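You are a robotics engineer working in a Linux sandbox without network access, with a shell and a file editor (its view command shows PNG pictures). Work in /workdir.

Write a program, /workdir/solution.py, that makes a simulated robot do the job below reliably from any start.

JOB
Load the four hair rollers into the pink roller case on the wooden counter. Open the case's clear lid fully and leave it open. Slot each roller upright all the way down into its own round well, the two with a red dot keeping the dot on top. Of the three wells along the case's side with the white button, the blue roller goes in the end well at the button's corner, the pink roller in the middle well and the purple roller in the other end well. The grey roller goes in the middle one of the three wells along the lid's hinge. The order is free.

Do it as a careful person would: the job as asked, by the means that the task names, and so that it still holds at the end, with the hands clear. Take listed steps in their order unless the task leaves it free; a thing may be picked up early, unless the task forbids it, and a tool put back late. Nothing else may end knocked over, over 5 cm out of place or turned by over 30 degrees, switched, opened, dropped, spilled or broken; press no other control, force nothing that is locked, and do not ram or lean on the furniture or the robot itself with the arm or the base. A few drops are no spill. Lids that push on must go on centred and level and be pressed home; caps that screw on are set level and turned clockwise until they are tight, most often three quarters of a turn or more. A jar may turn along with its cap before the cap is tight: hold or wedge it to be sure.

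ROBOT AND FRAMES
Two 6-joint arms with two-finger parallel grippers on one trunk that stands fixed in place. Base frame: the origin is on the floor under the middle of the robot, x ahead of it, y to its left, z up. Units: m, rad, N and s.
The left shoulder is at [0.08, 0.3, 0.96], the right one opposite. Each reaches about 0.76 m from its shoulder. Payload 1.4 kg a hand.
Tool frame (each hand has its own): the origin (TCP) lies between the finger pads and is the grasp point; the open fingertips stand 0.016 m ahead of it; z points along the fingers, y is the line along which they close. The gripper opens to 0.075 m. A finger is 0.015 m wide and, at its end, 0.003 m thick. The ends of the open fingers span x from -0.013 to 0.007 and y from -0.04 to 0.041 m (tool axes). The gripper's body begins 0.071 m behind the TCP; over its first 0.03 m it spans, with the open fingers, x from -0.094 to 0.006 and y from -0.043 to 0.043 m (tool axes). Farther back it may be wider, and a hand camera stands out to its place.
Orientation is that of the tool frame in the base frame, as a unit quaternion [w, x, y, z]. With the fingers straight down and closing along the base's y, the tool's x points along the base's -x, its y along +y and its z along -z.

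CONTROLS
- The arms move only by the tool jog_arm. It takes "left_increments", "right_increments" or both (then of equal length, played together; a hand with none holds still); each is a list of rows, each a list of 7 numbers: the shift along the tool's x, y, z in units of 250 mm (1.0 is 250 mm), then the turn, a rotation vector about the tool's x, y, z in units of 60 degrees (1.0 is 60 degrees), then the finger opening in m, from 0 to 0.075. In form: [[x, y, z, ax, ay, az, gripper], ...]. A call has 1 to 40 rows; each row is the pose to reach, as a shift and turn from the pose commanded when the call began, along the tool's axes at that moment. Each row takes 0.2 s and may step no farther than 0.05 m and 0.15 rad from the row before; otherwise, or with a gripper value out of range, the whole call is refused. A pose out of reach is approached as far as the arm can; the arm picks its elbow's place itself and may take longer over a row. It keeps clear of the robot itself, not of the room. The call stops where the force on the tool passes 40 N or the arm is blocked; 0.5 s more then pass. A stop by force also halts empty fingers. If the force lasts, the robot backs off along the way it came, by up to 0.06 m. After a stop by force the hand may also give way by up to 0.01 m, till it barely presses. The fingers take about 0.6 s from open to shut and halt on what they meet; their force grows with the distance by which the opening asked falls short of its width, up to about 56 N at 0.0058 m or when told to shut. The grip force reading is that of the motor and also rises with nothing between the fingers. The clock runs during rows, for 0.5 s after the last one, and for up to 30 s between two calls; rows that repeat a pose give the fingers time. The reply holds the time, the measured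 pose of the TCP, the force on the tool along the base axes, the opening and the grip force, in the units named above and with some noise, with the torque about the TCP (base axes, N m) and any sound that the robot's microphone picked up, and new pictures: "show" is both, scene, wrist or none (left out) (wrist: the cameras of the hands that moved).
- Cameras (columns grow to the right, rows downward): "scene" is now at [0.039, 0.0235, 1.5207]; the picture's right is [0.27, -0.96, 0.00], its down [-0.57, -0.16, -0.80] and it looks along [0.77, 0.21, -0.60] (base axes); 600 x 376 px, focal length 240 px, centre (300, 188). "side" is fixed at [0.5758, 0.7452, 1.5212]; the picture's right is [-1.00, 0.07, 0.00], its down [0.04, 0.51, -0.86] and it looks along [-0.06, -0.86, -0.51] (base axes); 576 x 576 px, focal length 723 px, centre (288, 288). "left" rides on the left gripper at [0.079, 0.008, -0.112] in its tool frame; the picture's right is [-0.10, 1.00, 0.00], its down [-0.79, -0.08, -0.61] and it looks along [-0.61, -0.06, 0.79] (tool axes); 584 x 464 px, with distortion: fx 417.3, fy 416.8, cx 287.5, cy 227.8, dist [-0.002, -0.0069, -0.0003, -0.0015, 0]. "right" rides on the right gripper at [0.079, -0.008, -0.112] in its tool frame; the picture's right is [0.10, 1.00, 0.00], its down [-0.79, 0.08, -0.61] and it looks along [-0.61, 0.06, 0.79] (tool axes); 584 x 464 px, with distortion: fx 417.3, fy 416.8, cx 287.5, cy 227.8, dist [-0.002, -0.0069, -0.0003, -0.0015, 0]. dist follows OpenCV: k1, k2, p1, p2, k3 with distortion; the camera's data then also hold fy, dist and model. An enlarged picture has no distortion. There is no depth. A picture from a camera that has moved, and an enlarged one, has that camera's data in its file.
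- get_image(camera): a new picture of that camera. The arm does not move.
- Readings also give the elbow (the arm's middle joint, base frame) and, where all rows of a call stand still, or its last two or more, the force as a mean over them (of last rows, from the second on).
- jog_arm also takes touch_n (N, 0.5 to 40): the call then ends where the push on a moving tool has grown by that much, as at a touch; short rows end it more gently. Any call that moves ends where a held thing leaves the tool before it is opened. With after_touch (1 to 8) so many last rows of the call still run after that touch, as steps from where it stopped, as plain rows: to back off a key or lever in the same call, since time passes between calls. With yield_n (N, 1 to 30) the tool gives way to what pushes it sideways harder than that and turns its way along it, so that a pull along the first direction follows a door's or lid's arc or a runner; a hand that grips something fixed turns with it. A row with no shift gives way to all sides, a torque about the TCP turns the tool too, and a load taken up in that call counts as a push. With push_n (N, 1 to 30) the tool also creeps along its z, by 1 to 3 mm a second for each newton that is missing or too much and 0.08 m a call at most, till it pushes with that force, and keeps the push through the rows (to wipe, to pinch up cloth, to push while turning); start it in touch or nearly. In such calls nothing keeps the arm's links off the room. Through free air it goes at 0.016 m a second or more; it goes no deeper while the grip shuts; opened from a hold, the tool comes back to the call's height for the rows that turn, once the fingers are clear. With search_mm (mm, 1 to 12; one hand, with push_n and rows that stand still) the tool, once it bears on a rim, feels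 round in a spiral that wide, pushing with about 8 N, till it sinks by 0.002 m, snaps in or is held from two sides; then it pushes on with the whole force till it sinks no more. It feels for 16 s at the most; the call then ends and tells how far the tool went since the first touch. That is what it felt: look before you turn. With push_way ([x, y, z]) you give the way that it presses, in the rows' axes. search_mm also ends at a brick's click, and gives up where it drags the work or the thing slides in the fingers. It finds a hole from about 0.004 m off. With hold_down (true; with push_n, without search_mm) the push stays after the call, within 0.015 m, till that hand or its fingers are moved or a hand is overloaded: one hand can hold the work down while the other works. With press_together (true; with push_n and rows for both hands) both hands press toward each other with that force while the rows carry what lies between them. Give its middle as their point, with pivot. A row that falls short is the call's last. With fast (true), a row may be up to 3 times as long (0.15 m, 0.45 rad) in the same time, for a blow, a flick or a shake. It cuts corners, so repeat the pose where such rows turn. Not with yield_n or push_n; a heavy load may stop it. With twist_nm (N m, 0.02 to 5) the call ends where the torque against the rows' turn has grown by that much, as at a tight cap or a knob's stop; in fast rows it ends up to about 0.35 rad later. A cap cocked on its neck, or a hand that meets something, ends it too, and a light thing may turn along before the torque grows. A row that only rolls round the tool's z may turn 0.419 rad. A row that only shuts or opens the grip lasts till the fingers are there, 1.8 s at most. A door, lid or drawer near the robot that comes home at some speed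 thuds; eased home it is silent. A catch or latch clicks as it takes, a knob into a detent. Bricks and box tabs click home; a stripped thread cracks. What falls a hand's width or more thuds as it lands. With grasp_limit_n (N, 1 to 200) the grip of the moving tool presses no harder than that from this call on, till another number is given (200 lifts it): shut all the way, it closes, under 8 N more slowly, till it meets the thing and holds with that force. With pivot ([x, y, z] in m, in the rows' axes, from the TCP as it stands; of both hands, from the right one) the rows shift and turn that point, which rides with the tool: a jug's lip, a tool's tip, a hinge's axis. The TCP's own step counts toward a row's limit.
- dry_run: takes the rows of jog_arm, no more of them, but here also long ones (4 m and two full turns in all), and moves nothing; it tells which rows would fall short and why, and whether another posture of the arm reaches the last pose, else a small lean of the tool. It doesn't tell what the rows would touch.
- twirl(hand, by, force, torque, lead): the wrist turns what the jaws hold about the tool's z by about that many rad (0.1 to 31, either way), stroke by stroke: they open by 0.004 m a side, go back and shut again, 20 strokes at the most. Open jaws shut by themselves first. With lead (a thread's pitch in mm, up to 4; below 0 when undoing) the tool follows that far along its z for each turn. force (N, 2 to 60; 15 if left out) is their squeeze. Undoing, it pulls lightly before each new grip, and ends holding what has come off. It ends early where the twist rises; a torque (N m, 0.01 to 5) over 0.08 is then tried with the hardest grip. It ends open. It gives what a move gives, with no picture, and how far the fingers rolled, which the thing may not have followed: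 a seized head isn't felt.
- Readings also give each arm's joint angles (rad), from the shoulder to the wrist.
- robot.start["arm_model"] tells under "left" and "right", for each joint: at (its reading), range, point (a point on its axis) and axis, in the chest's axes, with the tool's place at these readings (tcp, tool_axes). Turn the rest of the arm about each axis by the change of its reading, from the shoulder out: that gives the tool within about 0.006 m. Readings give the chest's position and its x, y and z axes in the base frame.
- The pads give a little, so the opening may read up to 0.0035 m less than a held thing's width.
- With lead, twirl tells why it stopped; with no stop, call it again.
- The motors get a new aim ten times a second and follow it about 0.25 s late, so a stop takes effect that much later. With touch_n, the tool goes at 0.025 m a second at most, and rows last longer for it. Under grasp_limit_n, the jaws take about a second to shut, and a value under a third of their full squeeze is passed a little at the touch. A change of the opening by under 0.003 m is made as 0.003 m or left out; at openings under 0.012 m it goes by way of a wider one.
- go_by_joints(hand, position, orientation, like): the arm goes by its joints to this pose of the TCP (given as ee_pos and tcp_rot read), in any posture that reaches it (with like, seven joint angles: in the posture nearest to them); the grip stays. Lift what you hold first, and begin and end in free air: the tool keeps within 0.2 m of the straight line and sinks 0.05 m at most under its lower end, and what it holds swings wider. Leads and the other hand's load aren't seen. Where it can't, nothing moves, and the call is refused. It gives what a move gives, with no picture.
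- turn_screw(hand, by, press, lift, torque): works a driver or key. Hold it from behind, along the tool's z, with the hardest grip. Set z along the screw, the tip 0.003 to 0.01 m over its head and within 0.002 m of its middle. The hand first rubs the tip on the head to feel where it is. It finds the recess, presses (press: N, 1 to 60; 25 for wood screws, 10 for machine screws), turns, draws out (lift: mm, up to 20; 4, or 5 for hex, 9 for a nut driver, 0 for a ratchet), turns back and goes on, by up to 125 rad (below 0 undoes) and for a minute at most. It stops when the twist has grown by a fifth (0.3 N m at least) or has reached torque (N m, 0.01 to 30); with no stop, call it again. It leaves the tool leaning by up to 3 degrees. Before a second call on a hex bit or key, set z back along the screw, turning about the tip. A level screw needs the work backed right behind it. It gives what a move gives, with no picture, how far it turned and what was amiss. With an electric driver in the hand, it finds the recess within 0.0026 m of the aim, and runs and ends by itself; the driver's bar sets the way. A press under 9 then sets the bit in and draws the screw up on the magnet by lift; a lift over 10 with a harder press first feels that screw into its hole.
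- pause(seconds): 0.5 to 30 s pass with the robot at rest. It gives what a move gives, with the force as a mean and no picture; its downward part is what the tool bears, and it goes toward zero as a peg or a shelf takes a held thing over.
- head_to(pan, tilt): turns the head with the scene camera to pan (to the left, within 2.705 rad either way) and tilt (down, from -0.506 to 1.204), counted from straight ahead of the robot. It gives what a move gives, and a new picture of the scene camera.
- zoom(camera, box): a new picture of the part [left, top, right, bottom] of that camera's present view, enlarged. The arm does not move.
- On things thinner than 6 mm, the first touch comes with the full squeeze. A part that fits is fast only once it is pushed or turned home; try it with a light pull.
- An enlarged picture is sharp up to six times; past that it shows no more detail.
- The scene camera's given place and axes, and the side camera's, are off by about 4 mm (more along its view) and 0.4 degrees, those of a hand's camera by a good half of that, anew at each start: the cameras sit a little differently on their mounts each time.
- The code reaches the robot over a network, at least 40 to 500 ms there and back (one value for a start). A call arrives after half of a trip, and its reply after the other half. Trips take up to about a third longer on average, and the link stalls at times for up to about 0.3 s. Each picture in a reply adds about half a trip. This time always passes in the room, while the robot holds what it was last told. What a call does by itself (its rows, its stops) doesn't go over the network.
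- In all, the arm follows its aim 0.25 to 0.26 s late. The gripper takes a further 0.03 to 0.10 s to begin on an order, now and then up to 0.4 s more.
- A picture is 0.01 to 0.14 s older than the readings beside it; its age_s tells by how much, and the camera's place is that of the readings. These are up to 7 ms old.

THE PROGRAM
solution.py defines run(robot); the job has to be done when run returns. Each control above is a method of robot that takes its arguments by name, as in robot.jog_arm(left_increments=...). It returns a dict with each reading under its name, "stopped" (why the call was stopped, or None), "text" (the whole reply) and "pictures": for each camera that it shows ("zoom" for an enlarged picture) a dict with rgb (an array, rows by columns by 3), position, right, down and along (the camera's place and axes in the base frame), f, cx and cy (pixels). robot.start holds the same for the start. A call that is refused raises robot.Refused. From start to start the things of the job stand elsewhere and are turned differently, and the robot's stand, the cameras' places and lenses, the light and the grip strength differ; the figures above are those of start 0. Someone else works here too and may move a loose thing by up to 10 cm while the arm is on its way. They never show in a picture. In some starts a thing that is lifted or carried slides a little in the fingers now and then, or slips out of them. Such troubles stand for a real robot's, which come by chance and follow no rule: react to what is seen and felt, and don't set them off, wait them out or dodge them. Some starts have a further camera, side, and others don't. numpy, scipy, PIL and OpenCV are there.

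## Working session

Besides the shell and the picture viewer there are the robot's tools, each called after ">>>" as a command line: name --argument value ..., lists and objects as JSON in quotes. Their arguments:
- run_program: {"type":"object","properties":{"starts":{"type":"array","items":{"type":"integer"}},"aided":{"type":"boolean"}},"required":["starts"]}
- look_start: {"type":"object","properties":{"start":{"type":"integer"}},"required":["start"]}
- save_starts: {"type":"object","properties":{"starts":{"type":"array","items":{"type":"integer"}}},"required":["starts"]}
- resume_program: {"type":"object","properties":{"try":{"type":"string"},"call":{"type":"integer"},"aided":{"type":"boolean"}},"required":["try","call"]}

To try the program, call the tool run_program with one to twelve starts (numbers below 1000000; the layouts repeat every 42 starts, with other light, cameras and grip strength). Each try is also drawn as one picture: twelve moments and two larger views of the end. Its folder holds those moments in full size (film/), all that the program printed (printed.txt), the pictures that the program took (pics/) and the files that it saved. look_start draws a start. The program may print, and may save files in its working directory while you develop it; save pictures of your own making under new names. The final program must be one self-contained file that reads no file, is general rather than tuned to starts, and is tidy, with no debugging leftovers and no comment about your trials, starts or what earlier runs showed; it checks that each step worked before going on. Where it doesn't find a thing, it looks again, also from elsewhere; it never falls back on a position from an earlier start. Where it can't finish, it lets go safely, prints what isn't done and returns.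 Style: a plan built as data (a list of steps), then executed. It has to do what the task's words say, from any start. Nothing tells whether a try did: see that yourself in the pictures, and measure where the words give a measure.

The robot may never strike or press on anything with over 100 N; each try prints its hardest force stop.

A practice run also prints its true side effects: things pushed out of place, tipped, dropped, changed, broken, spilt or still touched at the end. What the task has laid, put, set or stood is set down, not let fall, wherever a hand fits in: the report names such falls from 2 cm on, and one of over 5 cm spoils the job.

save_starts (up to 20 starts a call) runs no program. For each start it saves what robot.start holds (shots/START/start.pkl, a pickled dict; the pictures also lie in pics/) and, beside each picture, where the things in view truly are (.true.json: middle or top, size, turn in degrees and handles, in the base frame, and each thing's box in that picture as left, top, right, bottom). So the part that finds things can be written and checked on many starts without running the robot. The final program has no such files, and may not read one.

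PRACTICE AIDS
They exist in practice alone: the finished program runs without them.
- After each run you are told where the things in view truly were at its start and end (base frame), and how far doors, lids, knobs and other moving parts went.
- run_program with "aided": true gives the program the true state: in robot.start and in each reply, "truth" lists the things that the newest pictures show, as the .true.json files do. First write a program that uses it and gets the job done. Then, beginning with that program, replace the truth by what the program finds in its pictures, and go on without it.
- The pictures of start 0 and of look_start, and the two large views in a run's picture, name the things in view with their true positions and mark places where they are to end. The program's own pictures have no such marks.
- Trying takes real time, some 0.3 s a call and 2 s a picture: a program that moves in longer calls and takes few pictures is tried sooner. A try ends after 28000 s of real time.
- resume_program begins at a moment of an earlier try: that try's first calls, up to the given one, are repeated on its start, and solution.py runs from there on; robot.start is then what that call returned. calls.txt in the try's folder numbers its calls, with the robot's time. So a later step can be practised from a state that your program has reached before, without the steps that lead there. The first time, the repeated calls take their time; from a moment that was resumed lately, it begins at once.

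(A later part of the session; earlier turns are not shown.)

```bash
cd /workdir; cat > dev/summ.py <<'E'
import json,glob,pickle,sys,numpy as np
for s in range(42):
    try: st=pickle.load(open(f'shots/{s}/start.pkl','rb'))
    except: continue
    th={}
    for f in glob.glob(f'shots/{s}/pics/*.true.json'):
        for t in json.load(open(f))['things']:
            key=(t['name'],tuple(t.get('centre',t.get('top'))))
            th[key]=t
    o=f'{s}: '
    for k,t in sorted(th.items()):
        n=t['name']
        if 'roller set' in n: o+=f" LID {t['pivot']} {t['axis']} {t['now']}"
        elif 'well' in n: pass
        elif 'roller' in n or 'curler' in n: o+=f" {int(t['size'][0]*1000)}:{t['centre'][:2]}{'' if t['centre'][2]==0.88 and t['tilt']==0 else t}"
    print(o, sorted(set(k[0] for k in th if 'roller' not in k[0] and 'curler' not in k[0] and 'pill' not in k[0])))
E
python3 dev/summ.py
python3 -c "
from PIL import Image
ims=[Image.open(f'shots/{s}/pics/000_scene.png') for s in range(12)]
W=Image.new('RGB',(1800,376*4))
for i,m in enumerate(ims): W.paste(m,(600*(i%3),376*(i//3)))
W.save('view/a.png')
import os
ims=[Image.open(f'shots/{s}/pics/000_side.png') for s in (0,1,2,3,4,5)]
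W=Image.new('RGB',(576*3,576*2))
for i,m in enumerate(ims): W.paste(m,(576*(i%3),576*(i//3)))
W.save('view/b.png')
"
```

```text
0:  34:[0.536, -0.232] 30:[0.552, -0.036] 36:[0.496, 0.068] 36:[0.571, 0.173] LID [0.772, -0.01, 0.96] [0.0, 1.0, 0.0] -0.0 ['face cloth']
1:  34:[0.52, -0.141] 30:[0.606, -0.004] 36:[0.512, 0.063] 36:[0.599, 0.155] LID [0.772, -0.01, 0.96] [0.0, 1.0, 0.0] -0.0 []
2:  30:[0.589, -0.193] 34:[0.651, -0.218] 36:[0.509, -0.004] 36:[0.573, 0.119] LID [0.772, -0.01, 0.96] [0.0, 1.0, 0.0] -0.0 ['saline bottle']
3:  34:[0.529, -0.183] 30:[0.576, -0.049] 36:[0.52, 0.013] 36:[0.575, 0.15] LID [0.772, -0.01, 0.96] [0.0, 1.0, 0.0] -0.0 []
4:  30:[0.588, -0.02] 34:[0.675, -0.195] 36:[0.52, 0.037] 36:[0.59, 0.154] LID [0.772, -0.01, 0.96] [0.0, 1.0, 0.0] -0.0 ['saline bottle']
5:  34:[0.505, -0.073] 30:[0.606, -0.075] 36:[0.511, 0.069] 36:[0.579, 0.143] LID [0.772, -0.01, 0.96] [0.0, 1.0, 0.0] -0.0 ['saline bottle']
6:  30:[0.516, -0.058] 34:[0.534, -0.245] 36:[0.562, 0.068] 36:[0.601, 0.161] LID [0.772, -0.01, 0.96] [0.0, 1.0, 0.0] -0.0 []
7:  30:[0.533, -0.029] 34:[0.569, -0.125] 36:[0.515, 0.057] 36:[0.577, 0.168] LID [0.772, -0.01, 0.96] [0.0, 1.0, 0.0] -0.0 ['face cloth', 'first aid unit top drawer', 'inhaler cup']
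8:  30:[0.535, -0.049] 34:[0.537, -0.163] 36:[0.523, 0.027] 36:[0.574, 0.148] LID [0.772, -0.01, 0.96] [0.0, 1.0, 0.0] -0.0 ['saline bottle']
9:  30:[0.515, -0.03] 34:[0.667, -0.219] 36:[0.511, 0.025] 36:[0.549, 0.105] LID [0.772, -0.06, 0.96] [0.0, 1.0, 0.0] -0.0 ['saline bottle']
10:  30:[0.585, -0.071] 34:[0.701, -0.178] 36:[0.527, -0.001] 36:[0.6, 0.13] LID [0.772, -0.01, 0.96] [0.0, 1.0, 0.0] -0.0 ['saline bottle']
11:  30:[0.508, -0.063] 34:[0.605, -0.041] 36:[0.505, 0.036] 36:[0.595, 0.153] LID [0.772, -0.01, 0.96] [0.0, 1.0, 0.0] -0.0 ['saline bottle']
12:  30:[0.525, -0.194] 34:[0.57, -0.27] 36:[0.536, 0.035] 36:[0.601, 0.16] LID [0.772, -0.01, 0.96] [0.0, 1.0, 0.0] -0.0 []
13:  30:[0.506, -0.186] 34:[0.562, -0.224] 36:[0.5, 0.0] 36:[0.596, 0.098] LID [0.772, -0.06, 0.96] [0.0, 1.0, 0.0] -0.0 []
14:  30:[0.58, -0.162] 34:[0.59, -0.287] 36:[0.524, -0.039] 36:[0.547, 0.072] LID [0.772, -0.06, 0.96] [0.0, 1.0, 0.0] -0.0 []
15:  30:[0.56, -0.044] 34:[0.608, -0.205] 36:[0.512, 0.014] 36:[0.557, 0.121] LID [0.772, -0.01, 0.96] [0.0, 1.0, 0.0] -0.0 ['saline bottle']
16:  30:[0.567, -0.15] 34:[0.641, -0.236] 36:[0.55, 0.072] 36:[0.598, 0.172] LID [0.772, -0.01, 0.96] [0.0, 1.0, 0.0] -0.0 ['saline bottle']
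17:  34:[0.533, -0.223] 30:[0.595, -0.106] 36:[0.498, 0.055] 36:[0.547, 0.133] LID [0.772, -0.01, 0.96] [0.0, 1.0, 0.0] -0.0 ['face cloth', 'saline bottle']
18:  30:[0.576, -0.07] 34:[0.623, -0.291] 36:[0.496, -0.027] 36:[0.6, 0.073] LID [0.772, -0.06, 0.96] [0.0, 1.0, 0.0] -0.0 []
19:  34:[0.54, -0.193] 30:[0.552, -0.124] 36:[0.56, -0.006] 36:[0.592, 0.077] LID [0.772, -0.06, 0.96] [0.0, 1.0, 0.0] -0.0 []
20:  34:[0.556, -0.077] 30:[0.6, 0.078] 36:[0.506, 0.058] 36:[0.569, 0.206] LID [0.772, 0.04, 0.96] [0.0, 1.0, 0.0] -0.0 ['face cloth', 'first aid unit top drawer', 'saline bottle']
21:  34:[0.52, -0.211] 30:[0.539, -0.101] 36:[0.507, -0.018] 36:[0.572, 0.162] LID [0.772, -0.01, 0.96] [0.0, 1.0, 0.0] -0.0 []
22:  30:[0.496, -0.047] 34:[0.501, -0.208] 36:[0.511, 0.044] 36:[0.593, 0.111] LID [0.772, -0.01, 0.96] [0.0, 1.0, 0.0] -0.0 []
23:  30:[0.506, -0.185] 34:[0.57, -0.174] 36:[0.527, 0.0] 36:[0.59, 0.116] LID [0.772, -0.06, 0.96] [0.0, 1.0, 0.0] -0.0 ['inhaler cup']
24:  30:[0.497, -0.083] 34:[0.689, -0.165] 36:[0.55, 0.007] 36:[0.604, 0.121] LID [0.772, -0.01, 0.96] [0.0, 1.0, 0.0] -0.0 ['saline bottle']
25:  30:[0.501, -0.241] 34:[0.678, -0.226] 36:[0.528, -0.058] 36:[0.606, 0.117] LID [0.772, -0.06, 0.96] [0.0, 1.0, 0.0] -0.0 []
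26:  34:[0.543, -0.197] 30:[0.599, -0.059] 36:[0.524, 0.114] 36:[0.558, 0.17] LID [0.772, 0.04, 0.96] [0.0, 1.0, 0.0] -0.0 ['face cloth']
27:  30:[0.579, -0.105] 34:[0.636, -0.203] 36:[0.548, -0.004] 36:[0.597, 0.079] LID [0.772, -0.06, 0.96] [0.0, 1.0, 0.0] -0.0 []
28:  34:[0.606, -0.101] 30:[0.613, 0.103] 36:[0.505, 0.02] 36:[0.593, 0.213] LID [0.772, 0.04, 0.96] [0.0, 1.0, 0.0] -0.0 ['face cloth']
29:  34:[0.523, -0.171] 30:[0.633, -0.21] 36:[0.501, 0.008] 36:[0.596, 0.1] LID [0.772, -0.06, 0.96] [0.0, 1.0, 0.0] -0.0 []
30:  30:[0.529, -0.138] 34:[0.589, -0.077] 36:[0.537, 0.012] 36:[0.573, 0.127] LID [0.772, -0.01, 0.96] [0.0, 1.0, 0.0] -0.0 ['saline bottle']
31:  30:[0.583, -0.021] 34:[0.591, -0.186] 36:[0.523, 0.043] 36:[0.572, 0.171] LID [0.772, -0.01, 0.96] [0.0, 1.0, 0.0] -0.0 []
```

View /workdir/view/a.png

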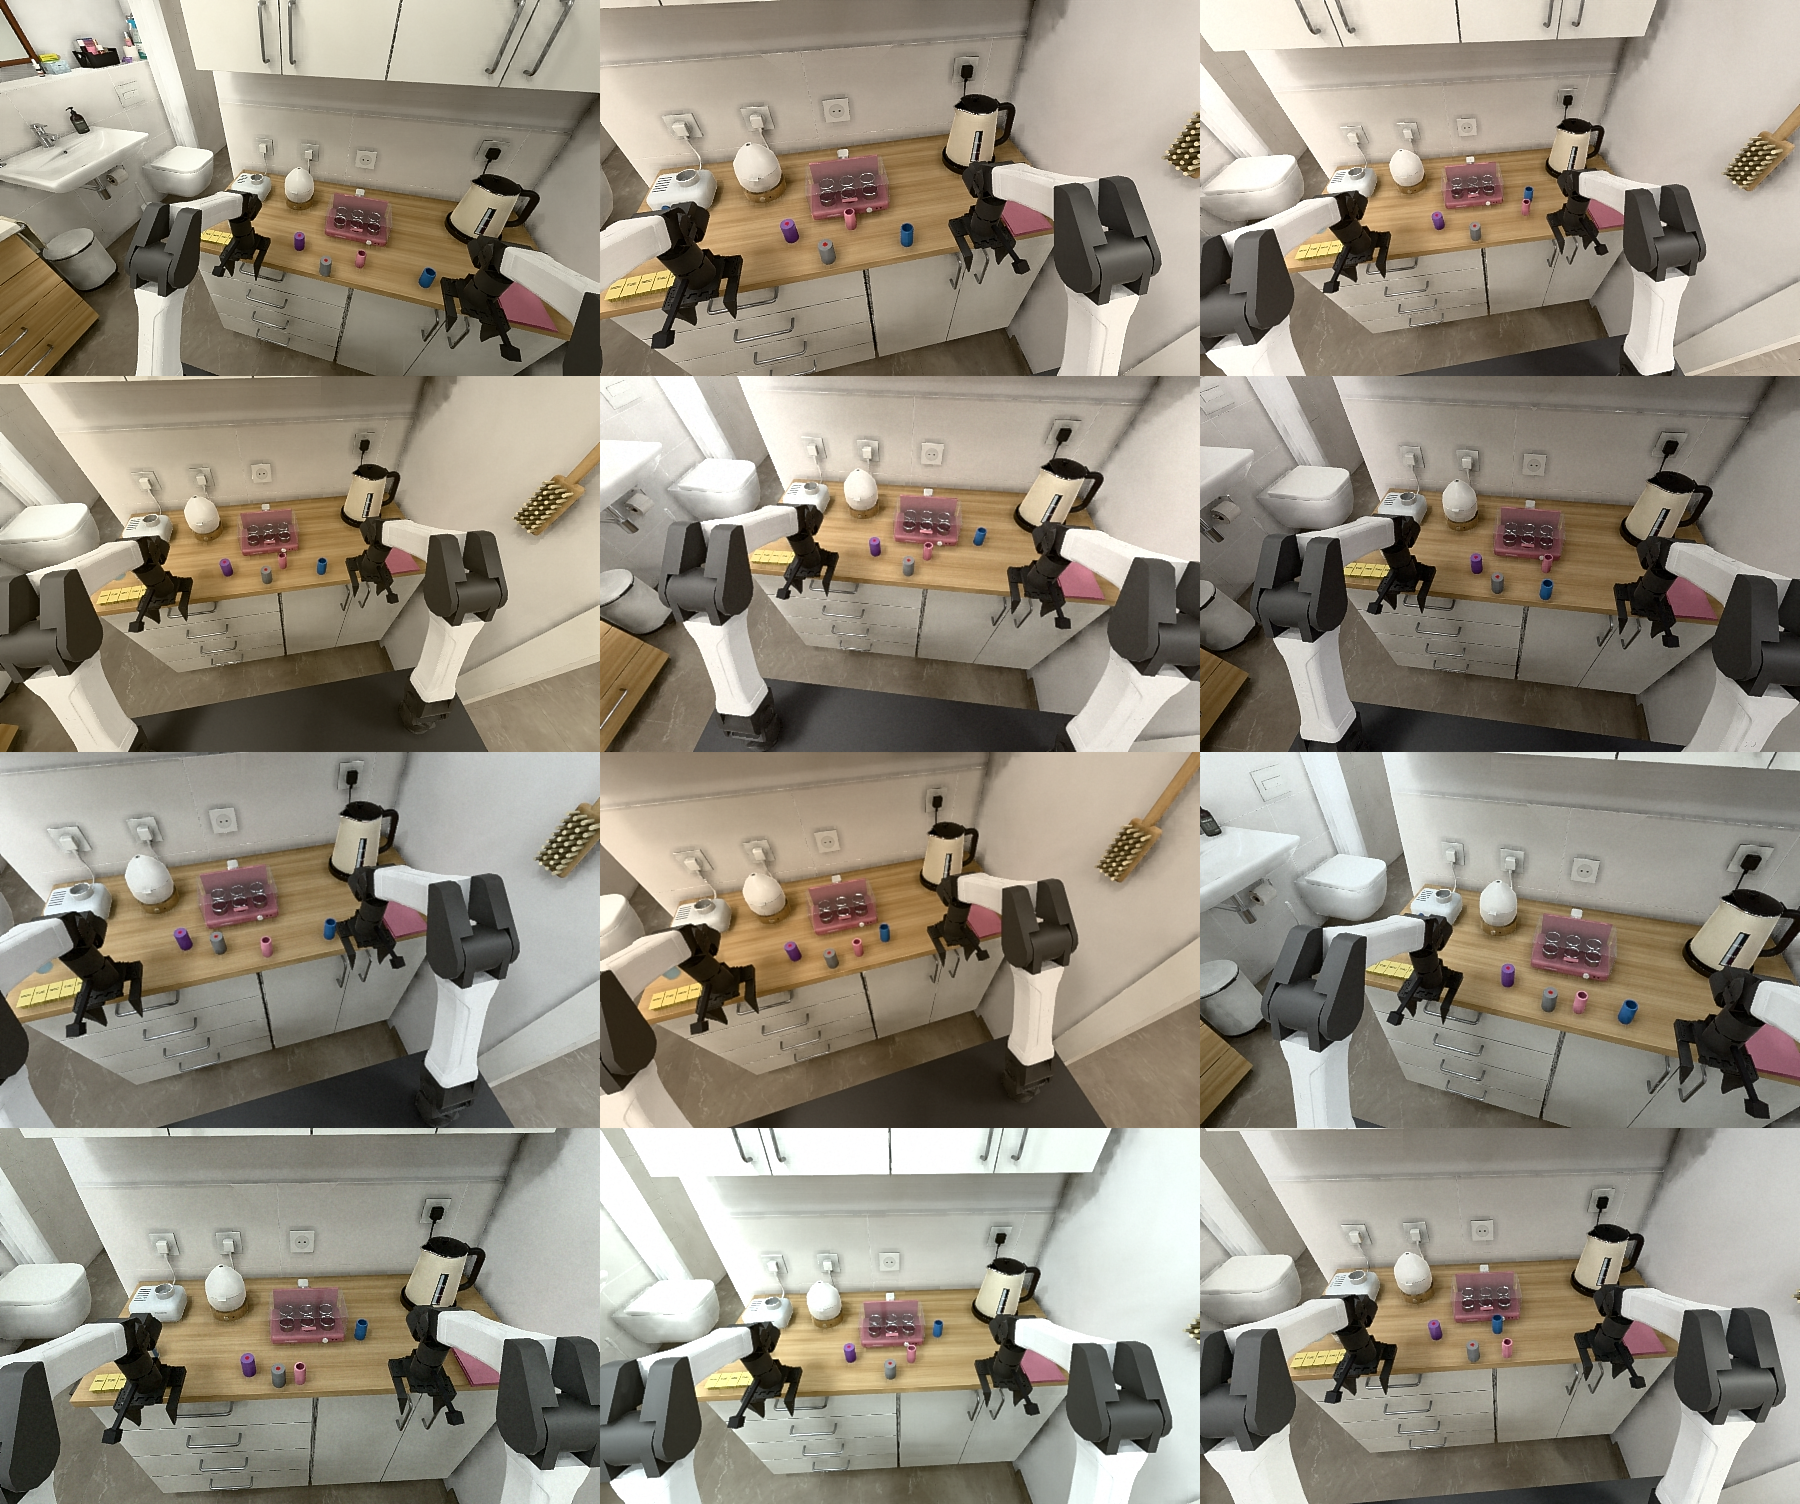

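View /workdir/view/b.png

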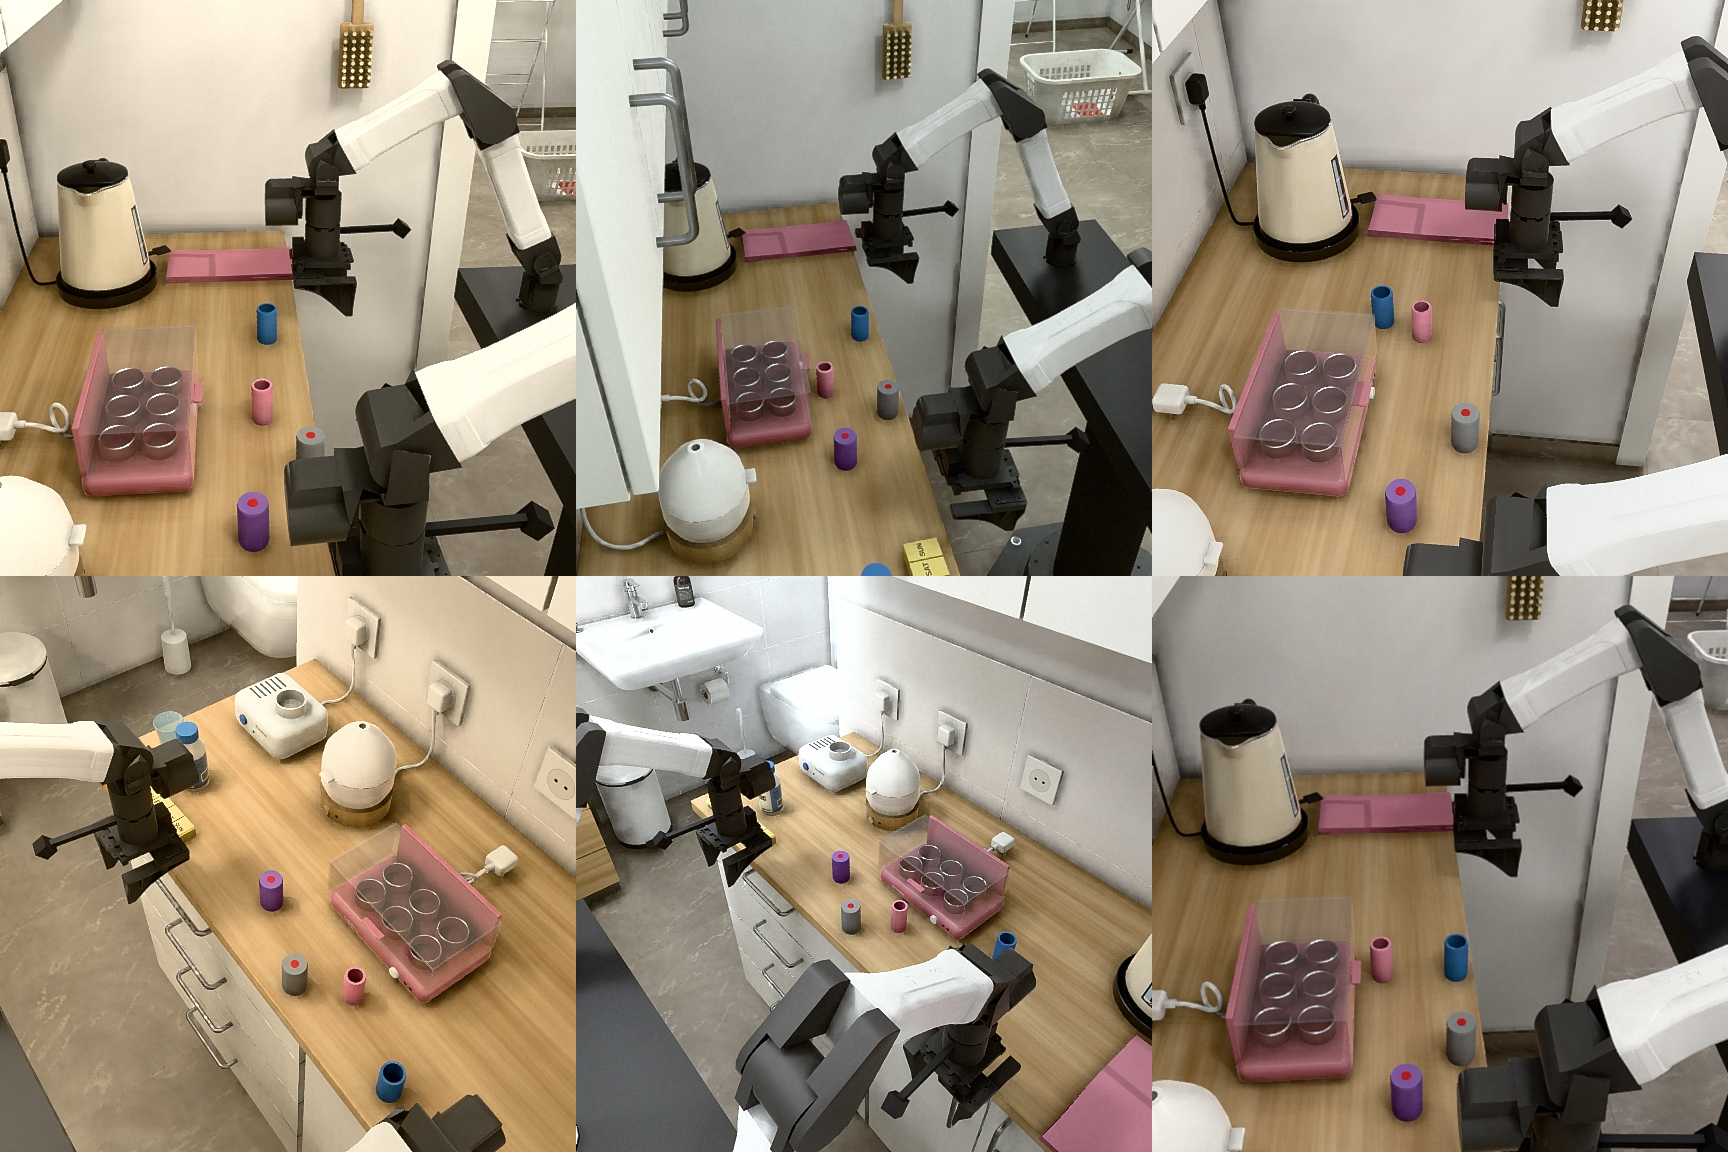

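```bash
cd /workdir; cat > dev/kin.py <<'E'
import numpy as np
from scipy.spatial.transform import Rotation as Rot
from scipy.optimize import least_squares
class Arm:
    def __init__(s, start, hand):
        m=start['arm_model'][hand]
        s.at=np.array(m['at']); s.rng=np.array(m['range']); s.pt=np.array(m['point'])+np.array(start['chest position'])
        s.ax=np.array(m['axis']); s.tcp=np.array(m['tcp'])+np.array(start['chest position']); s.R=np.array(m['tool_axes']).T
        s.idx=[0,1,3,4,5,6]
    def fk(s,q,allp=False):
        R=np.eye(3); t=np.zeros(3); pts=[]
        for i in s.idx:
            a=s.ax[i]/np.linalg.norm(s.ax[i])
            Ri=Rot.from_rotvec(a*(q[i]-s.at[i])).as_matrix()
            pts.append(R@s.pt[i]+t)
            t=t+R@(s.pt[i]-Ri@s.pt[i]); R=R@Ri
        if allp: return R@s.tcp+t, R@s.R, pts
        return R@s.tcp+t, R@s.R
    def ik(s,p,R,q0=None):
        q0=s.at.copy() if q0 is None else np.array(q0,float)
        lo=s.rng[s.idx,0].copy(); hi=s.rng[s.idx,1]; lo[2]=0.26
        def f(x):
            q=q0.copy(); q[s.idx]=x
            a,b=s.fk(q)
            return np.r_[a-p,0.3*Rot.from_matrix(b@R.T).as_rotvec()]
        r=least_squares(f,np.clip(q0[s.idx],lo+1e-3,hi-1e-3),bounds=(lo,hi))
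        q=q0.copy(); q[s.idx]=r.x
        return q,np.linalg.norm(r.fun)
def tool(az,pitch,roll=0):
    """pitch from straight down towards azimuth az; degrees"""
    R0=np.diag([-1.,1,-1])
    return Rot.from_euler('z',az,degrees=True).as_matrix()@Rot.from_euler('y',-pitch,degrees=True).as_matrix()@R0@Rot.from_euler('z',roll,degrees=True).as_matrix()
E
cat > dev/t1.py <<'E'
import pickle,sys; sys.path.insert(0,'dev')
from kin import *
np.set_printoptions(precision=3,suppress=True)
st=pickle.load(open('shots/0/start.pkl','rb'))
A={h:Arm(st,h) for h in ('left','right')}
print(tool(0,60))
for name,p,h in [('back',(0.736,-0.01),'right'),('back',(0.736,-0.06),'right'),('back',(0.736,0.04),'left'),('fm',(0.684,-0.01),'right'),('fm',(0.684,0.04),'right'),('fm',(0.684,-0.06),'left'),('fr',(0.684,-0.07),'right'),('fl',(0.684,0.0),'left'),('fl',(0.684,0.05),'left')]:
    a=A[h]; az0=np.degrees(np.arctan2(p[1]-a.pt[0][1],p[0]-0.06))
    for daz in (0,-20,20):
        o=''
        for z in (0.905,0.945):
            for th in range(30,95,1):
                q,e=a.ik(np.array([*p,z]),tool(az0+daz,th))
                if e<1e-4 and q[3]>0.5: o+=f' z{z}: {th} {q}'; break
        print(name,p,h,round(az0+daz),o)
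E
python3 dev/t1.py
```

```text
[[-0.5    0.     0.866]
 [ 0.     1.     0.   ]
 [-0.866  0.    -0.5  ]]
back (0.736, -0.01) right 23  z0.905: 70 [ 0.406  1.278  0.     0.564  0.078  1.571 -0.   ] z0.945: 72 [ 0.406  1.229  0.     0.532  0.124  1.571 -0.   ]
back (0.736, -0.01) right 3  z0.905: 74 [0.49  1.328 0.    0.515 0.034 1.986 0.127] z0.945: 77 [0.493 1.256 0.    0.549 0.016 1.995 0.105]
back (0.736, -0.01) right 43  z0.905: 74 [ 0.321  1.328  0.     0.515  0.034  1.155 -0.127] z0.945: 77 [ 0.318  1.255  0.     0.549  0.015  1.146 -0.105]
back (0.736, -0.06) right 20  z0.905: 63 [ 0.341  1.259  0.     0.503  0.28   1.571 -0.   ] z0.945: 66 [ 0.341  1.185  0.     0.533  0.272  1.571 -0.   ]
back (0.736, -0.06) right 0  z0.905: 67 [0.42  1.271 0.    0.525 0.211 1.962 0.176] z0.945: 70 [0.424 1.201 0.    0.549 0.202 1.975 0.156]
back (0.736, -0.06) right 40  z0.905: 67 [ 0.263  1.271  0.     0.525  0.211  1.179 -0.176] z0.945: 70 [ 0.259  1.201  0.     0.549  0.202  1.167 -0.156]
back (0.736, 0.04) left -21  z0.905: 66 [0.367 1.249 0.    0.565 0.176 1.571 0.   ] z0.945: 68 [0.367 1.206 0.    0.519 0.23  1.571 0.   ]
back (0.736, 0.04) left -41  z0.905: 70 [ 0.285  1.277  0.     0.557  0.118  1.168 -0.156] z0.945: 72 [ 0.283  1.233  0.     0.516  0.166  1.16  -0.142]
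back (0.736, 0.04) left -1  z0.905: 70 [0.448 1.277 0.    0.557 0.118 1.974 0.156] z0.945: 72 [0.451 1.233 0.    0.516 0.166 1.981 0.142]
fm (0.684, -0.01) right 25  z0.905: 55 [ 0.435  1.19   0.     0.538  0.453  1.571 -0.   ] z0.945: 58 [ 0.435  1.122  0.     0.55   0.457  1.571 -0.   ]
fm (0.684, -0.01) right 5  z0.905: 58 [0.505 1.201 0.    0.544 0.426 1.923 0.232] z0.945: 61 [0.509 1.137 0.    0.548 0.432 1.938 0.215]
fm (0.684, -0.01) right 45  z0.905: 58 [ 0.366  1.201  0.     0.544  0.426  1.219 -0.232] z0.945: 61 [ 0.361  1.137  0.     0.549  0.431  1.203 -0.215]
fm (0.684, 0.04) right 29  z0.905: 61 [ 0.499  1.244  0.     0.507  0.326  1.571 -0.   ] z0.945: 64 [ 0.499  1.171  0.     0.533  0.321  1.571 -0.   ]
fm (0.684, 0.04) right 9  z0.905: 65 [0.576 1.246 0.    0.547 0.251 1.955 0.189] z0.945: 68 [0.58  1.178 0.    0.566 0.245 1.967 0.17 ]
fm (0.684, 0.04) right 49  z0.905: 65 [ 0.422  1.246  0.     0.548  0.251  1.187 -0.189] z0.945: 68 [ 0.418  1.178  0.     0.566  0.245  1.174 -0.17 ]
fm (0.684, -0.06) left -30  z0.905: 64 [0.523 1.264 0.    0.507 0.253 1.571 0.   ] z0.945: 67 [0.523 1.19  0.    0.538 0.245 1.571 0.   ]
fm (0.684, -0.06) left -50  z0.905: 68 [ 0.444  1.281  0.     0.519  0.188  1.175 -0.17 ] z0.945: 71 [ 0.44   1.211  0.     0.545  0.178  1.163 -0.149]
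fm (0.684, -0.06) left -10  z0.905: 68 [0.603 1.282 0.    0.519 0.189 1.966 0.17 ] z0.945: 71 [0.606 1.211 0.    0.544 0.178 1.978 0.149]
fr (0.684, -0.07) right 20  z0.905: 49 [ 0.353  1.161  0.     0.528  0.597  1.571 -0.   ] z0.945: 52 [ 0.353  1.098  0.     0.525  0.611  1.571 -0.   ]
fr (0.684, -0.07) right 0  z0.905: 52 [0.416 1.149 0.    0.575 0.553 1.891 0.263] z0.945: 55 [0.421 1.091 0.    0.564 0.57  1.909 0.249]
fr (0.684, -0.07) right 40  z0.905: 52 [ 0.291  1.149  0.     0.575  0.553  1.25  -0.263] z0.945: 55 [ 0.286  1.09   0.     0.564  0.57   1.233 -0.249]
fl (0.684, 0.0) left -26  z0.905: 56 [0.448 1.204 0.    0.524 0.436 1.571 0.   ] z0.945: 59 [0.448 1.134 0.    0.539 0.439 1.571 0.   ]
fl (0.684, 0.0) left -46  z0.905: 59 [ 0.377  1.218  0.     0.523  0.412  1.214 -0.226] z0.945: 62 [ 0.373  1.153  0.     0.53   0.415  1.199 -0.209]
fl (0.684, 0.0) left -6  z0.905: 59 [0.519 1.218 0.    0.523 0.412 1.928 0.226] z0.945: 62 [0.523 1.153 0.    0.53  0.415 1.943 0.209]
fl (0.684, 0.05) left -22  z0.905: 51 [0.381 1.161 0.    0.549 0.541 1.571 0.   ] z0.945: 54 [0.381 1.096 0.    0.551 0.552 1.571 0.   ]
fl (0.684, 0.05) left -42  z0.905: 54 [ 0.316  1.157  0.     0.581  0.503  1.239 -0.253] z0.945: 57 [ 0.311  1.097  0.     0.575  0.516  1.223 -0.238]
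fl (0.684, 0.05) left -2  z0.905: 54 [0.446 1.157 0.    0.581 0.503 1.902 0.253] z0.945: 57 [0.451 1.097 0.    0.575 0.516 1.919 0.238]
```

```bash
cd /workdir; cat > dev/base.py <<'E'
import pickle, json
def quat_R(q): return Rot.from_quat([q[1],q[2],q[3],q[0]]).as_matrix()
class Bot:
    def __init__(s, robot):
        s.r=robot; s.last=robot.start; s.grip={'left':0.075,'right':0.075}; s.log=[]
        s.n=0
    def call(s,name,**k):
        o=getattr(s.r,name)(**k)
        if 'left_ee_pos' in o or 'right_ee_pos' in o: s.last={**s.last,**o}
        s.log.append((name,k,o))
        return o
    def pose(s,h): return np.array(s.last[h+'_ee_pos']), quat_R(s.last[h+'_tcp_rot'])
    def move(s,h,p,R,grip=None,step=0.04,astep=0.13,**k):
        if grip is not None: s.grip[h]=grip
        p0,R0=s.pose(h)
        d=R0.T@(np.array(p)-p0); w=Rot.from_matrix(R0.T@R).as_rotvec()
        n=int(max(1,np.ceil(np.linalg.norm(d)/step),np.ceil(np.linalg.norm(w)/astep)))
        rows=[[*(d*i/n/0.25),*(w*i/n/np.radians(60)),s.grip[h]] for i in range(1,n+1)]
        o=s.call('jog_arm',**{h+'_increments':rows},**k)
        p1,R1=s.pose(h)
        print(h,'to',np.round(p,4),'err mm',np.round((p1-p)*1000,1),'deg',np.round(np.degrees(Rot.from_matrix(R1@R.T).as_rotvec()),1),'F',o[h+'_wrist_force'],o['stopped'],'t',o['time_s'])
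        return o
    def save(s,name='log.pkl'):
        pickle.dump((s.r.start,s.log),open(name,'wb'))
def proj(c,P):
    d=np.array(P)-c['position']; z=d@c['along']
    return np.array([c['cx']+c['f']*(d@c['right'])/z, c['cy']+c.get('fy',c['f'])*(d@c['down'])/z])
def zoom_at(b,cam,c,P,w):
    u,v=proj(c,P); H,W=c['rgb'].shape[:2]; h=w*H/W
    u=np.clip(u,w/2,W-w/2); v=np.clip(v,h/2,H-h/2)
    return b.call('zoom',camera=cam,box=[int(u-w/2),int(v-h/2),int(u+w/2),int(v+h/2)])
E
cat > dev/e1.py <<'E'
def run(robot):
    b=Bot(robot)
    st=robot.start
    o=zoom_at(b,'scene',st['pictures']['scene'],(0.68,-0.01,0.9),100); print(o['text']); print({k:(v if k!='rgb' else v.shape) for k,v in o['pictures']['zoom'].items()}); print(o.keys())
    if 'side' in st['pictures']:
        zoom_at(b,'side',st['pictures']['side'],(0.69,-0.01,0.9),200)
    o=b.call('head_to',pan=0.0,tilt=0.8); print(o['text'])
    zoom_at(b,'scene',o['pictures']['scene'],(0.62,-0.01,0.9),200)
    o=b.move('left',(0.40,0.3,1.05),tool(0,0)); print(o['text'])
    b.move('left',(0.55,0.1,1.05),tool(-25,20))
    o=b.move('left',(0.55,0.1,1.05),tool(-25,20),show='both'); print(o['text'])
    b.move('left',(0.62,0.12,1.03),tool(-50,25),show='both')
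    b.move('left',(0.56,0.02,1.0),tool(-10,40),show='both')
    b.move('left',(0.60,0.02,1.0),tool(-20,50),show='both')
    b.move('left',(0.40,0.3,1.05),tool(0,0))
    o=b.move('right',(0.40,-0.3,1.05),tool(0,0))
    b.move('right',(0.62,-0.16,1.02),tool(50,25),show='both')
    b.move('right',(0.66,-0.15,1.00),tool(75,35),show='both')
    o=b.call('dry_run',right_increments=[[0,0,2,0,0,0,0.075]]); print(o)
    b.save()
E
cat dev/kin.py dev/base.py dev/e1.py > solution.py
```

```text
(no output)
```

>>> run_program --starts '[0]' --aided true

```text
start 0: the program ran to its end; ended at 16 s after 15 calls; force stops 0; side effects: none; picture: runs/003_start0/film.png
truly, at the start (base frame, m): heated roller set lid middle [0.689, -0.01, 0.938], turned to -0.0 degrees (shut 0.0, open 105.0); heated roller middle [0.496, 0.068, 0.88], turned -174.0 degrees; back middle roller well top [0.736, -0.01, 0.885], turned -90.0 degrees; heated roller middle [0.571, 0.173, 0.88], turned -137.0 degrees; front left roller well top [0.684, 0.05, 0.885], turned -90.0 degrees; hair curler middle [0.552, -0.036, 0.88], turned 52.0 degrees; front middle roller well top [0.684, -0.01, 0.885], turned -90.0 degrees; hair curler middle [0.536, -0.232, 0.88], turned -87.0 degrees; front right roller well top [0.684, -0.07, 0.885], turned -90.0 degrees; morning pill organiser Sunday lid middle [0.525, 0.347, 0.872], turned to -0.0 degrees (shut 0.0, open 115.0); morning pill organiser Friday lid middle [0.523, 0.409, 0.872], turned to -0.0 degrees (shut 0.0, open 115.0); morning pill organiser Thursday lid middle [0.522, 0.44, 0.872], turned to -0.0 degrees (shut 0.0, open 115.0); morning pill organiser middle [0.525, 0.44, 0.86], turned -88.0 degrees; morning pill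 organiser Wednesday lid middle [0.521, 0.471, 0.872], turned to -0.0 degrees (shut 0.0, open 115.0); morning pill organiser Tuesday lid middle [0.52, 0.502, 0.872], turned to -0.0 degrees (shut 0.0, open 115.0); face cloth middle [0.595, -0.48, 0.855], its own corners [[0.474, -0.424, 0.853], [0.474, -0.427, 0.859], [0.713, -0.429, 0.859], [0.714, -0.426, 0.853]], 59% lying open
truly, at the end (base frame, m): heated roller set lid middle [0.689, -0.01, 0.938], turned to -0.0 degrees (shut 0.0, open 105.0); heated roller middle [0.496, 0.068, 0.88], turned -174.0 degrees; back middle roller well top [0.736, -0.01, 0.885], turned -90.0 degrees; heated roller middle [0.571, 0.173, 0.88], turned -137.0 degrees; front left roller well top [0.684, 0.05, 0.885], turned -90.0 degrees; hair curler middle [0.552, -0.036, 0.88], turned 52.0 degrees; front middle roller well top [0.684, -0.01, 0.885], turned -90.0 degrees; hair curler middle [0.536, -0.232, 0.88], turned -87.0 degrees; front right roller well top [0.684, -0.07, 0.885], turned -90.0 degrees; morning pill organiser Sunday lid middle [0.525, 0.347, 0.872], turned to -0.0 degrees (shut 0.0, open 115.0); morning pill organiser Saturday lid middle [0.524, 0.378, 0.872], turned to -0.0 degrees (shut 0.0, open 115.0); morning pill organiser Friday lid middle [0.523, 0.409, 0.872], turned to -0.0 degrees (shut 0.0, open 115.0); saline cap middle [0.61, 0.44, 0.972], turned -90.0 degrees; morning pill organiser Thursday lid middle [0.522, 0.44, 0.872], turned to -0.0 degrees (shut 0.0, open 115.0); morning pill organiser middle [0.525, 0.44, 0.86], turned -88.0 degrees; heated roller set power button middle [0.64, -0.06, 0.868], slid to -0.0 (shut 0.0, open 0.003)
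truly, parts that move: heated roller set lid turns from 0 (shut) to 105 (open) degrees: -0 at the start, -0 to -0 on the way, -0 at the end; morning pill organiser Sunday lid turns from 0 (shut) to 115 (open) degrees: -0 at the start, -0 to -0 on the way, -0 at the end; morning pill organiser Friday lid turns from 0 (shut) to 115 (open) degrees: -0 at the start, -0 to -0 on the way, -0 at the end; morning pill organiser Thursday lid turns from 0 (shut) to 115 (open) degrees: -0 at the start, -0 to -0 on the way, -0 at the end; morning pill organiser Wednesday lid turns from 0 (shut) to 115 (open) degrees: -0 at the start, -0 to -0 on the way, -0 at the end; morning pill organiser Tuesday lid turns from 0 (shut) to 115 (open) degrees: -0 at the start, -0 to -0 on the way, -0 at the end; morning pill organiser Monday lid turns from 0 (shut) to 115 (open) degrees: -0 at the start, -0 to -0 on the way, -0 at the end; morning pill organiser Saturday lid turns from 0 (shut) to 115 (open) degrees: -0 at the start, -0 to -0 on the way, -0 at the end
 0.0], 'pivot': [0.772, -0.01, 0.96], 'now': -0.0, 'shut_open': [0.0, 105.0]}, {'name': 'heated roller', 'centre': [0.496, 0.068, 0.88], 'size': [0.036, 0.036, 0.06], 'yaw': -174.0, 'tilt': 0, 'foot_top_z': [0.85, 0.91]}, {'name': 'back middle roller well', 'top': [0.736, -0.01, 0.885], 'size': [0.041, 0.041], 'yaw': -90.0}, {'name': 'heated roller', 'centre': [0.571, 0.173, 0.88], 'size': [0.036, 0.036, 0.06], 'yaw': -137.0, 'tilt': 0, 'foot_top_z': [0.85, 0.91]}, {'name': 'front left roller well', 'top': [0.684, 0.05, 0.885], 'size': [0.041, 0.041], 'yaw': -90.0}, {'name': 'hair curler', 'centre': [0.552, -0.036, 0.88], 'size': [0.03, 0.03, 0.06], 'yaw': 52.0, 'tilt': 0, 'foot_top_z': [0.85, 0.91]}, {'name': 'front middle roller well',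 'top': [0.684, -0.01, 0.885], 'size': [0.041, 0.041], 'yaw': -90.0}, {'name': 'hair curler', 'centre': [0.536, -0.232, 0.88], 'size': [0.034, 0.034, 0.06], 'yaw': -87.0, 'tilt': 0, 'foot_top_z': [0.85, 0.91]}, {'name': 'front right roller well', 'top': [0.684, -0.07, 0.885], 'size': [0.041, 0.041], 'yaw': -90.0}, {'name': 'morning pill organiser Sunday lid', 'centre': [0.525, 0.347, 0.872], 'handles': [[0.503, 0.346, 0.872]], 'moves': 'turns', 'axis': [-0.03, 1.0, 0.0], 'pivot': [0.546, 0.441, 0.871], 'now': -0.0, 'shut_open': [0.0, 115.0]}, {'name': 'morning pill organiser Saturday lid', 'centre': [0.524, 0.378, 0.872], 'handles': [[0.502, 0.377, 0.872]], 'moves': 'turns', 'axis': [-0.03, 1.0, 0.0], 'pivot': [0.546, 0.441, 0.871], 'now': -0.0, 'shut_open': [0.0, 115.0]}, {'name': 'morning pill organiser Friday lid', 'centre': [0.523, 0.409, 0.872], 'handles': [[0.501, 0.408, 0.872]], 'moves': 'turns', 'axis': [-0.03, 1.0, 0.0], 'pivot': [0.546, 0.441, 0.871], 'now': -0.0, 'shut_open': [0.0, 115.0]}, {'name': 'saline cap', 'centre': [0.61, 0.44, 0.972], 'size': [0.036, 0.036, 0.005], 'yaw': -90.0, 'tilt': 0, 'foot_top_z': [0.969, 0.974]}, {'name': 'morning pill organiser Thursday lid', 'centre': [0.522, 0.44, 0.872], 'handles': [[0.5, 0.439, 0.872]], 'moves': 'turns', 'axis': [-0.03, 1.0, 0.0], 'pivot': [0.546, 0.441, 0.871], 'now': -0.0, 'shut_open': [0.0, 115.0]}, {'name': 'morning pill organiser', 'centre': [0.525, 0.44, 0.86], 'size': [0.217, 0.042, 0.02], 'yaw': -88.0, 'tilt': 0, 'foot_top_z': [0.85, 0.87]}, {'name': 'heated roller set power button', 'centre': [0.64, -0.06, 0.868], 'handles': [[0.638, -0.06, 0.868]], 'moves': 'slides', 'axis': [1.0, 0.0, 0.0], 'now': -0.0, 'shut_open': [0.0, 0.003]}], 'pictures': {}}
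```

```bash
cd /workdir; ls -R runs/003_start0 | head -70; cut -c1-400 runs/003_start0/printed.txt | grep -v "^\(left\|right\)_\(wrist\|finger\|grip\|elbow\)" | head -90; cut -c1-200 runs/003_start0/calls.txt
```

```text
runs/003_start0:
calls.txt
film
film.png
log.pkl
pics
printed.txt
solution.py

runs/003_start0/film:
00_0s.png
01_2s.png
02_2s.png
03_5s.png
04_6s.png
05_8s.png
06_8s.png
07_10s.png
08_15s.png
09_16s.png
10_16s.png
11_16s.png

runs/003_start0/pics:
000_left.json
000_left.png
000_right.json
000_right.png
000_scene.json
000_scene.png
000_side.json
000_side.png
001_zoom.json
001_zoom.png
002_zoom.json
002_zoom.png
003_scene.json
003_scene.png
004_zoom.json
004_zoom.png
007_left.json
007_left.png
007_scene.json
007_scene.png
008_left.json
008_left.png
008_scene.json
008_scene.png
009_left.json
009_left.png
009_scene.json
009_scene.png
010_left.json
010_left.png
010_scene.json
010_scene.png
013_right.json
013_right.png
013_scene.json
013_scene.png
014_right.json
014_right.png
014_scene.json
014_scene.png
5.97 times; it has an f, cx and cy of its own
{'position': array([0.039 , 0.0235, 1.5207]), 'right': array([ 0.267 , -0.9637,  0.    ]), 'down': array([-0.5737, -0.1589, -0.8035]), 'along': array([ 0.7743,  0.2145, -0.5953]), 'f': 1431.6, 'cx': -34.2, 'cy': -35.8, 'age_s': 0.097, 'rgb': (376, 600, 3)}
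dict_keys(['stopped', 'text', '5.97 times; it has an f, cx and cy of its own', 'truth', 'pictures'])
time_s: 1.6
left_ee_pos: [0.3995, 0.3002, 0.8854]
left_tcp_rot: [0.005, 0.0, 1.0, -0.004]
left_joint angles: [-0.005, 0.466, 0.0, 1.625, 1.04, 1.562, -0.005]
right_ee_pos: [0.3978, -0.3012, 0.8843]
right_tcp_rot: [0.002, 0.0, 1.0, 0.003]
right_joint angles: [-0.005, 0.468, 0.0, 1.628, 1.042, 1.566, -0.005]
chest position: [0.0, -0.0001, 0.9601]
chest axes: [[1.0, 0.0, 0.0], [0.0, 1.0, 0.0], [0.0, 0.0, 1.0]]
head pan, tilt: [0.0, 0.798]
left to [0.4  0.3  1.05] err mm [  5.8  -0.2 -39.5] deg [-0.2 -2.5 -0.1] F [-6.2, 0.0, -2.8] None t 3.2
time_s: 3.2
left_ee_pos: [0.4058, 0.2998, 1.0105]
left_tcp_rot: [0.022, 0.001, 1.0, -0.002]
left_joint angles: [0.0, 0.44, 0.0, 1.157, 1.501, 1.567, -0.003]
left hand out of reach, approached as far as the arm can: row 4 (row 4: joint 4 at its end (1 is at the shoulder); short by 0.008 m and 0.0 rad)
right_ee_pos: [0.3978, -0.3012, 0.8843]
right_tcp_rot: [0.002, 0.0, 1.0, 0.003]
right_joint angles: [-0.005, 0.468, 0.0, 1.628, 1.042, 1.566, -0.005]
left joints allow a turn about the tool's z of: [2.094, -2.094]
chest position: [0.0, -0.0001, 0.9601]
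chest axes: [[1.0, 0.0, 0.0], [0.0, 1.0, 0.0], [0.0, 0.0, 1.0]]
head pan, tilt: [0.0, 0.798]
left to [0.55 0.1  1.05] err mm [-121.6  172.1  -37.7] deg [ 3.  14.4 21.2] F [6.0, -0.1, 3.0] None t 4.2
left to [0.55 0.1  1.05] err mm [-102.5  143.9  -33.6] deg [ 2.4 11.4 17.7] F [0.7, -0.5, 0.2] None t 5.3
time_s: 5.3
left_ee_pos: [0.4475, 0.2439, 1.0164]
left_tcp_rot: [0.073, 0.062, 0.995, -0.012]
left_joint angles: [0.136, 0.553, 0.0, 0.953, 1.487, 1.557, 0.014]
left hand out of reach, approached as far as the arm can: row 2 (row 2: joint 4 at its end (1 is at the shoulder); short by 0.036 m and 0.07 rad)
right_ee_pos: [0.3978, -0.3015, 0.8843]
right_tcp_rot: [0.002, 0.0, 1.0, 0.003]
right_joint angles: [-0.007, 0.468, 0.0, 1.628, 1.042, 1.566, -0.005]
left joints allow a turn about the tool's z of: [2.094, -2.094]
chest position: [0.0, -0.0001, 0.9601]
chest axes: [[1.0, 0.0, 0.0], [0.0, 1.0, 0.0], [0.0, 0.0, 1.0]]
head pan, tilt: [0.0, 0.798]
left to [0.62 0.12 1.03] err mm [-153.7  112.3  -13.7] deg [ 6.1 13.  38.7] F [-10.4, 2.4, -6.7] None t 6.2
left to [0.56 0.02 1.  ] err mm [-11.7  -1.6 -11. ] deg [-0.2  3.  -0.4] F [7.9, -4.7, 2.9] None t 8.3
left to [0.6  0.02 1.  ] err mm [-1.6  0.9 -8.3] deg [1.1 1.4 0.3] F [-4.2, 2.2, -2.0] None t 9.6
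left to [0.4  0.3  1.05] err mm [ 41.6 -44.3 -12.3] deg [ -1.7 -11.2  -3. ] F [9.5, -0.4, 4.0] None t 11.9
right to [ 0.4  -0.3   1.05] err mm [ -1.5  -1.8 -40.9] deg [ 0.3 -0.5 -0.1] F [-6.7, 0.4, -2.9] None t 13.4
right to [ 0.62 -0.16  1.02] err mm [-157.8 -100.   -10.6] deg [ -7.6  15.9 -35.6] F [-8.6, -0.8, -3.7] None t 14.6
right to [ 0.66 -0.15  1.  ] err mm [-171.4  -93.5    8.3] deg [-15.6  18.  -50.5] F [-9.7, -1.3, -5.7] None t 15.7
{'stopped': None, 'text': 'right hand would fall short: row 1 (row 1: the arm is stretched; short by 0.047 m and 0.0 rad; no clear posture reaches the last pose from here; it does with the tool turned by [0.209, -0.471, -0.035] rad about the base axes)', 'right hand would fall short': 'row 1 (row 1: the arm is stretched; short by 0.047 m and 0.0 rad; no clear posture reaches the last pose from her
1 0.1 s zoom
2 0.3 s zoom
3 1.6 s head_to
4 1.8 s zoom
5 3.2 s jog_arm
6 4.2 s jog_arm
7 5.3 s jog_arm
8 6.2 s jog_arm
9 8.3 s jog_arm
10 9.6 s jog_arm
11 11.9 s jog_arm
12 13.4 s jog_arm
13 14.6 s jog_arm
14 15.7 s jog_arm
15 15.9 s dry_run
```

```bash
cd /workdir; cat > dev/mont.py <<'E'
import sys
from PIL import Image, ImageDraw
# mont.py out cols scale files...
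out,cols,sc=sys.argv[1],int(sys.argv[2]),float(sys.argv[3]); fs=sys.argv[4:]
ims=[Image.open(f).convert('RGB') for f in fs]
ims=[m.resize((int(m.width*sc),int(m.height*sc)),Image.LANCZOS) for m in ims]
w=max(m.width for m in ims); h=max(m.height for m in ims)
W=Image.new('RGB',(w*cols,h*((len(ims)+cols-1)//cols)))
for i,m in enumerate(ims):
    ImageDraw.Draw(m).text((3,3),fs[i].split('/')[-1],fill=(255,255,0)); W.paste(m,(w*(i%cols),h*(i//cols)))
W.save(out)
E
P=runs/003_start0/pics; python3 dev/mont.py view/a.png 3 1 $P/001_zoom.png $P/002_zoom.png $P/004_zoom.png $P/009_left.png $P/010_left.png $P/010_scene.png
```

```text
(no output)
```

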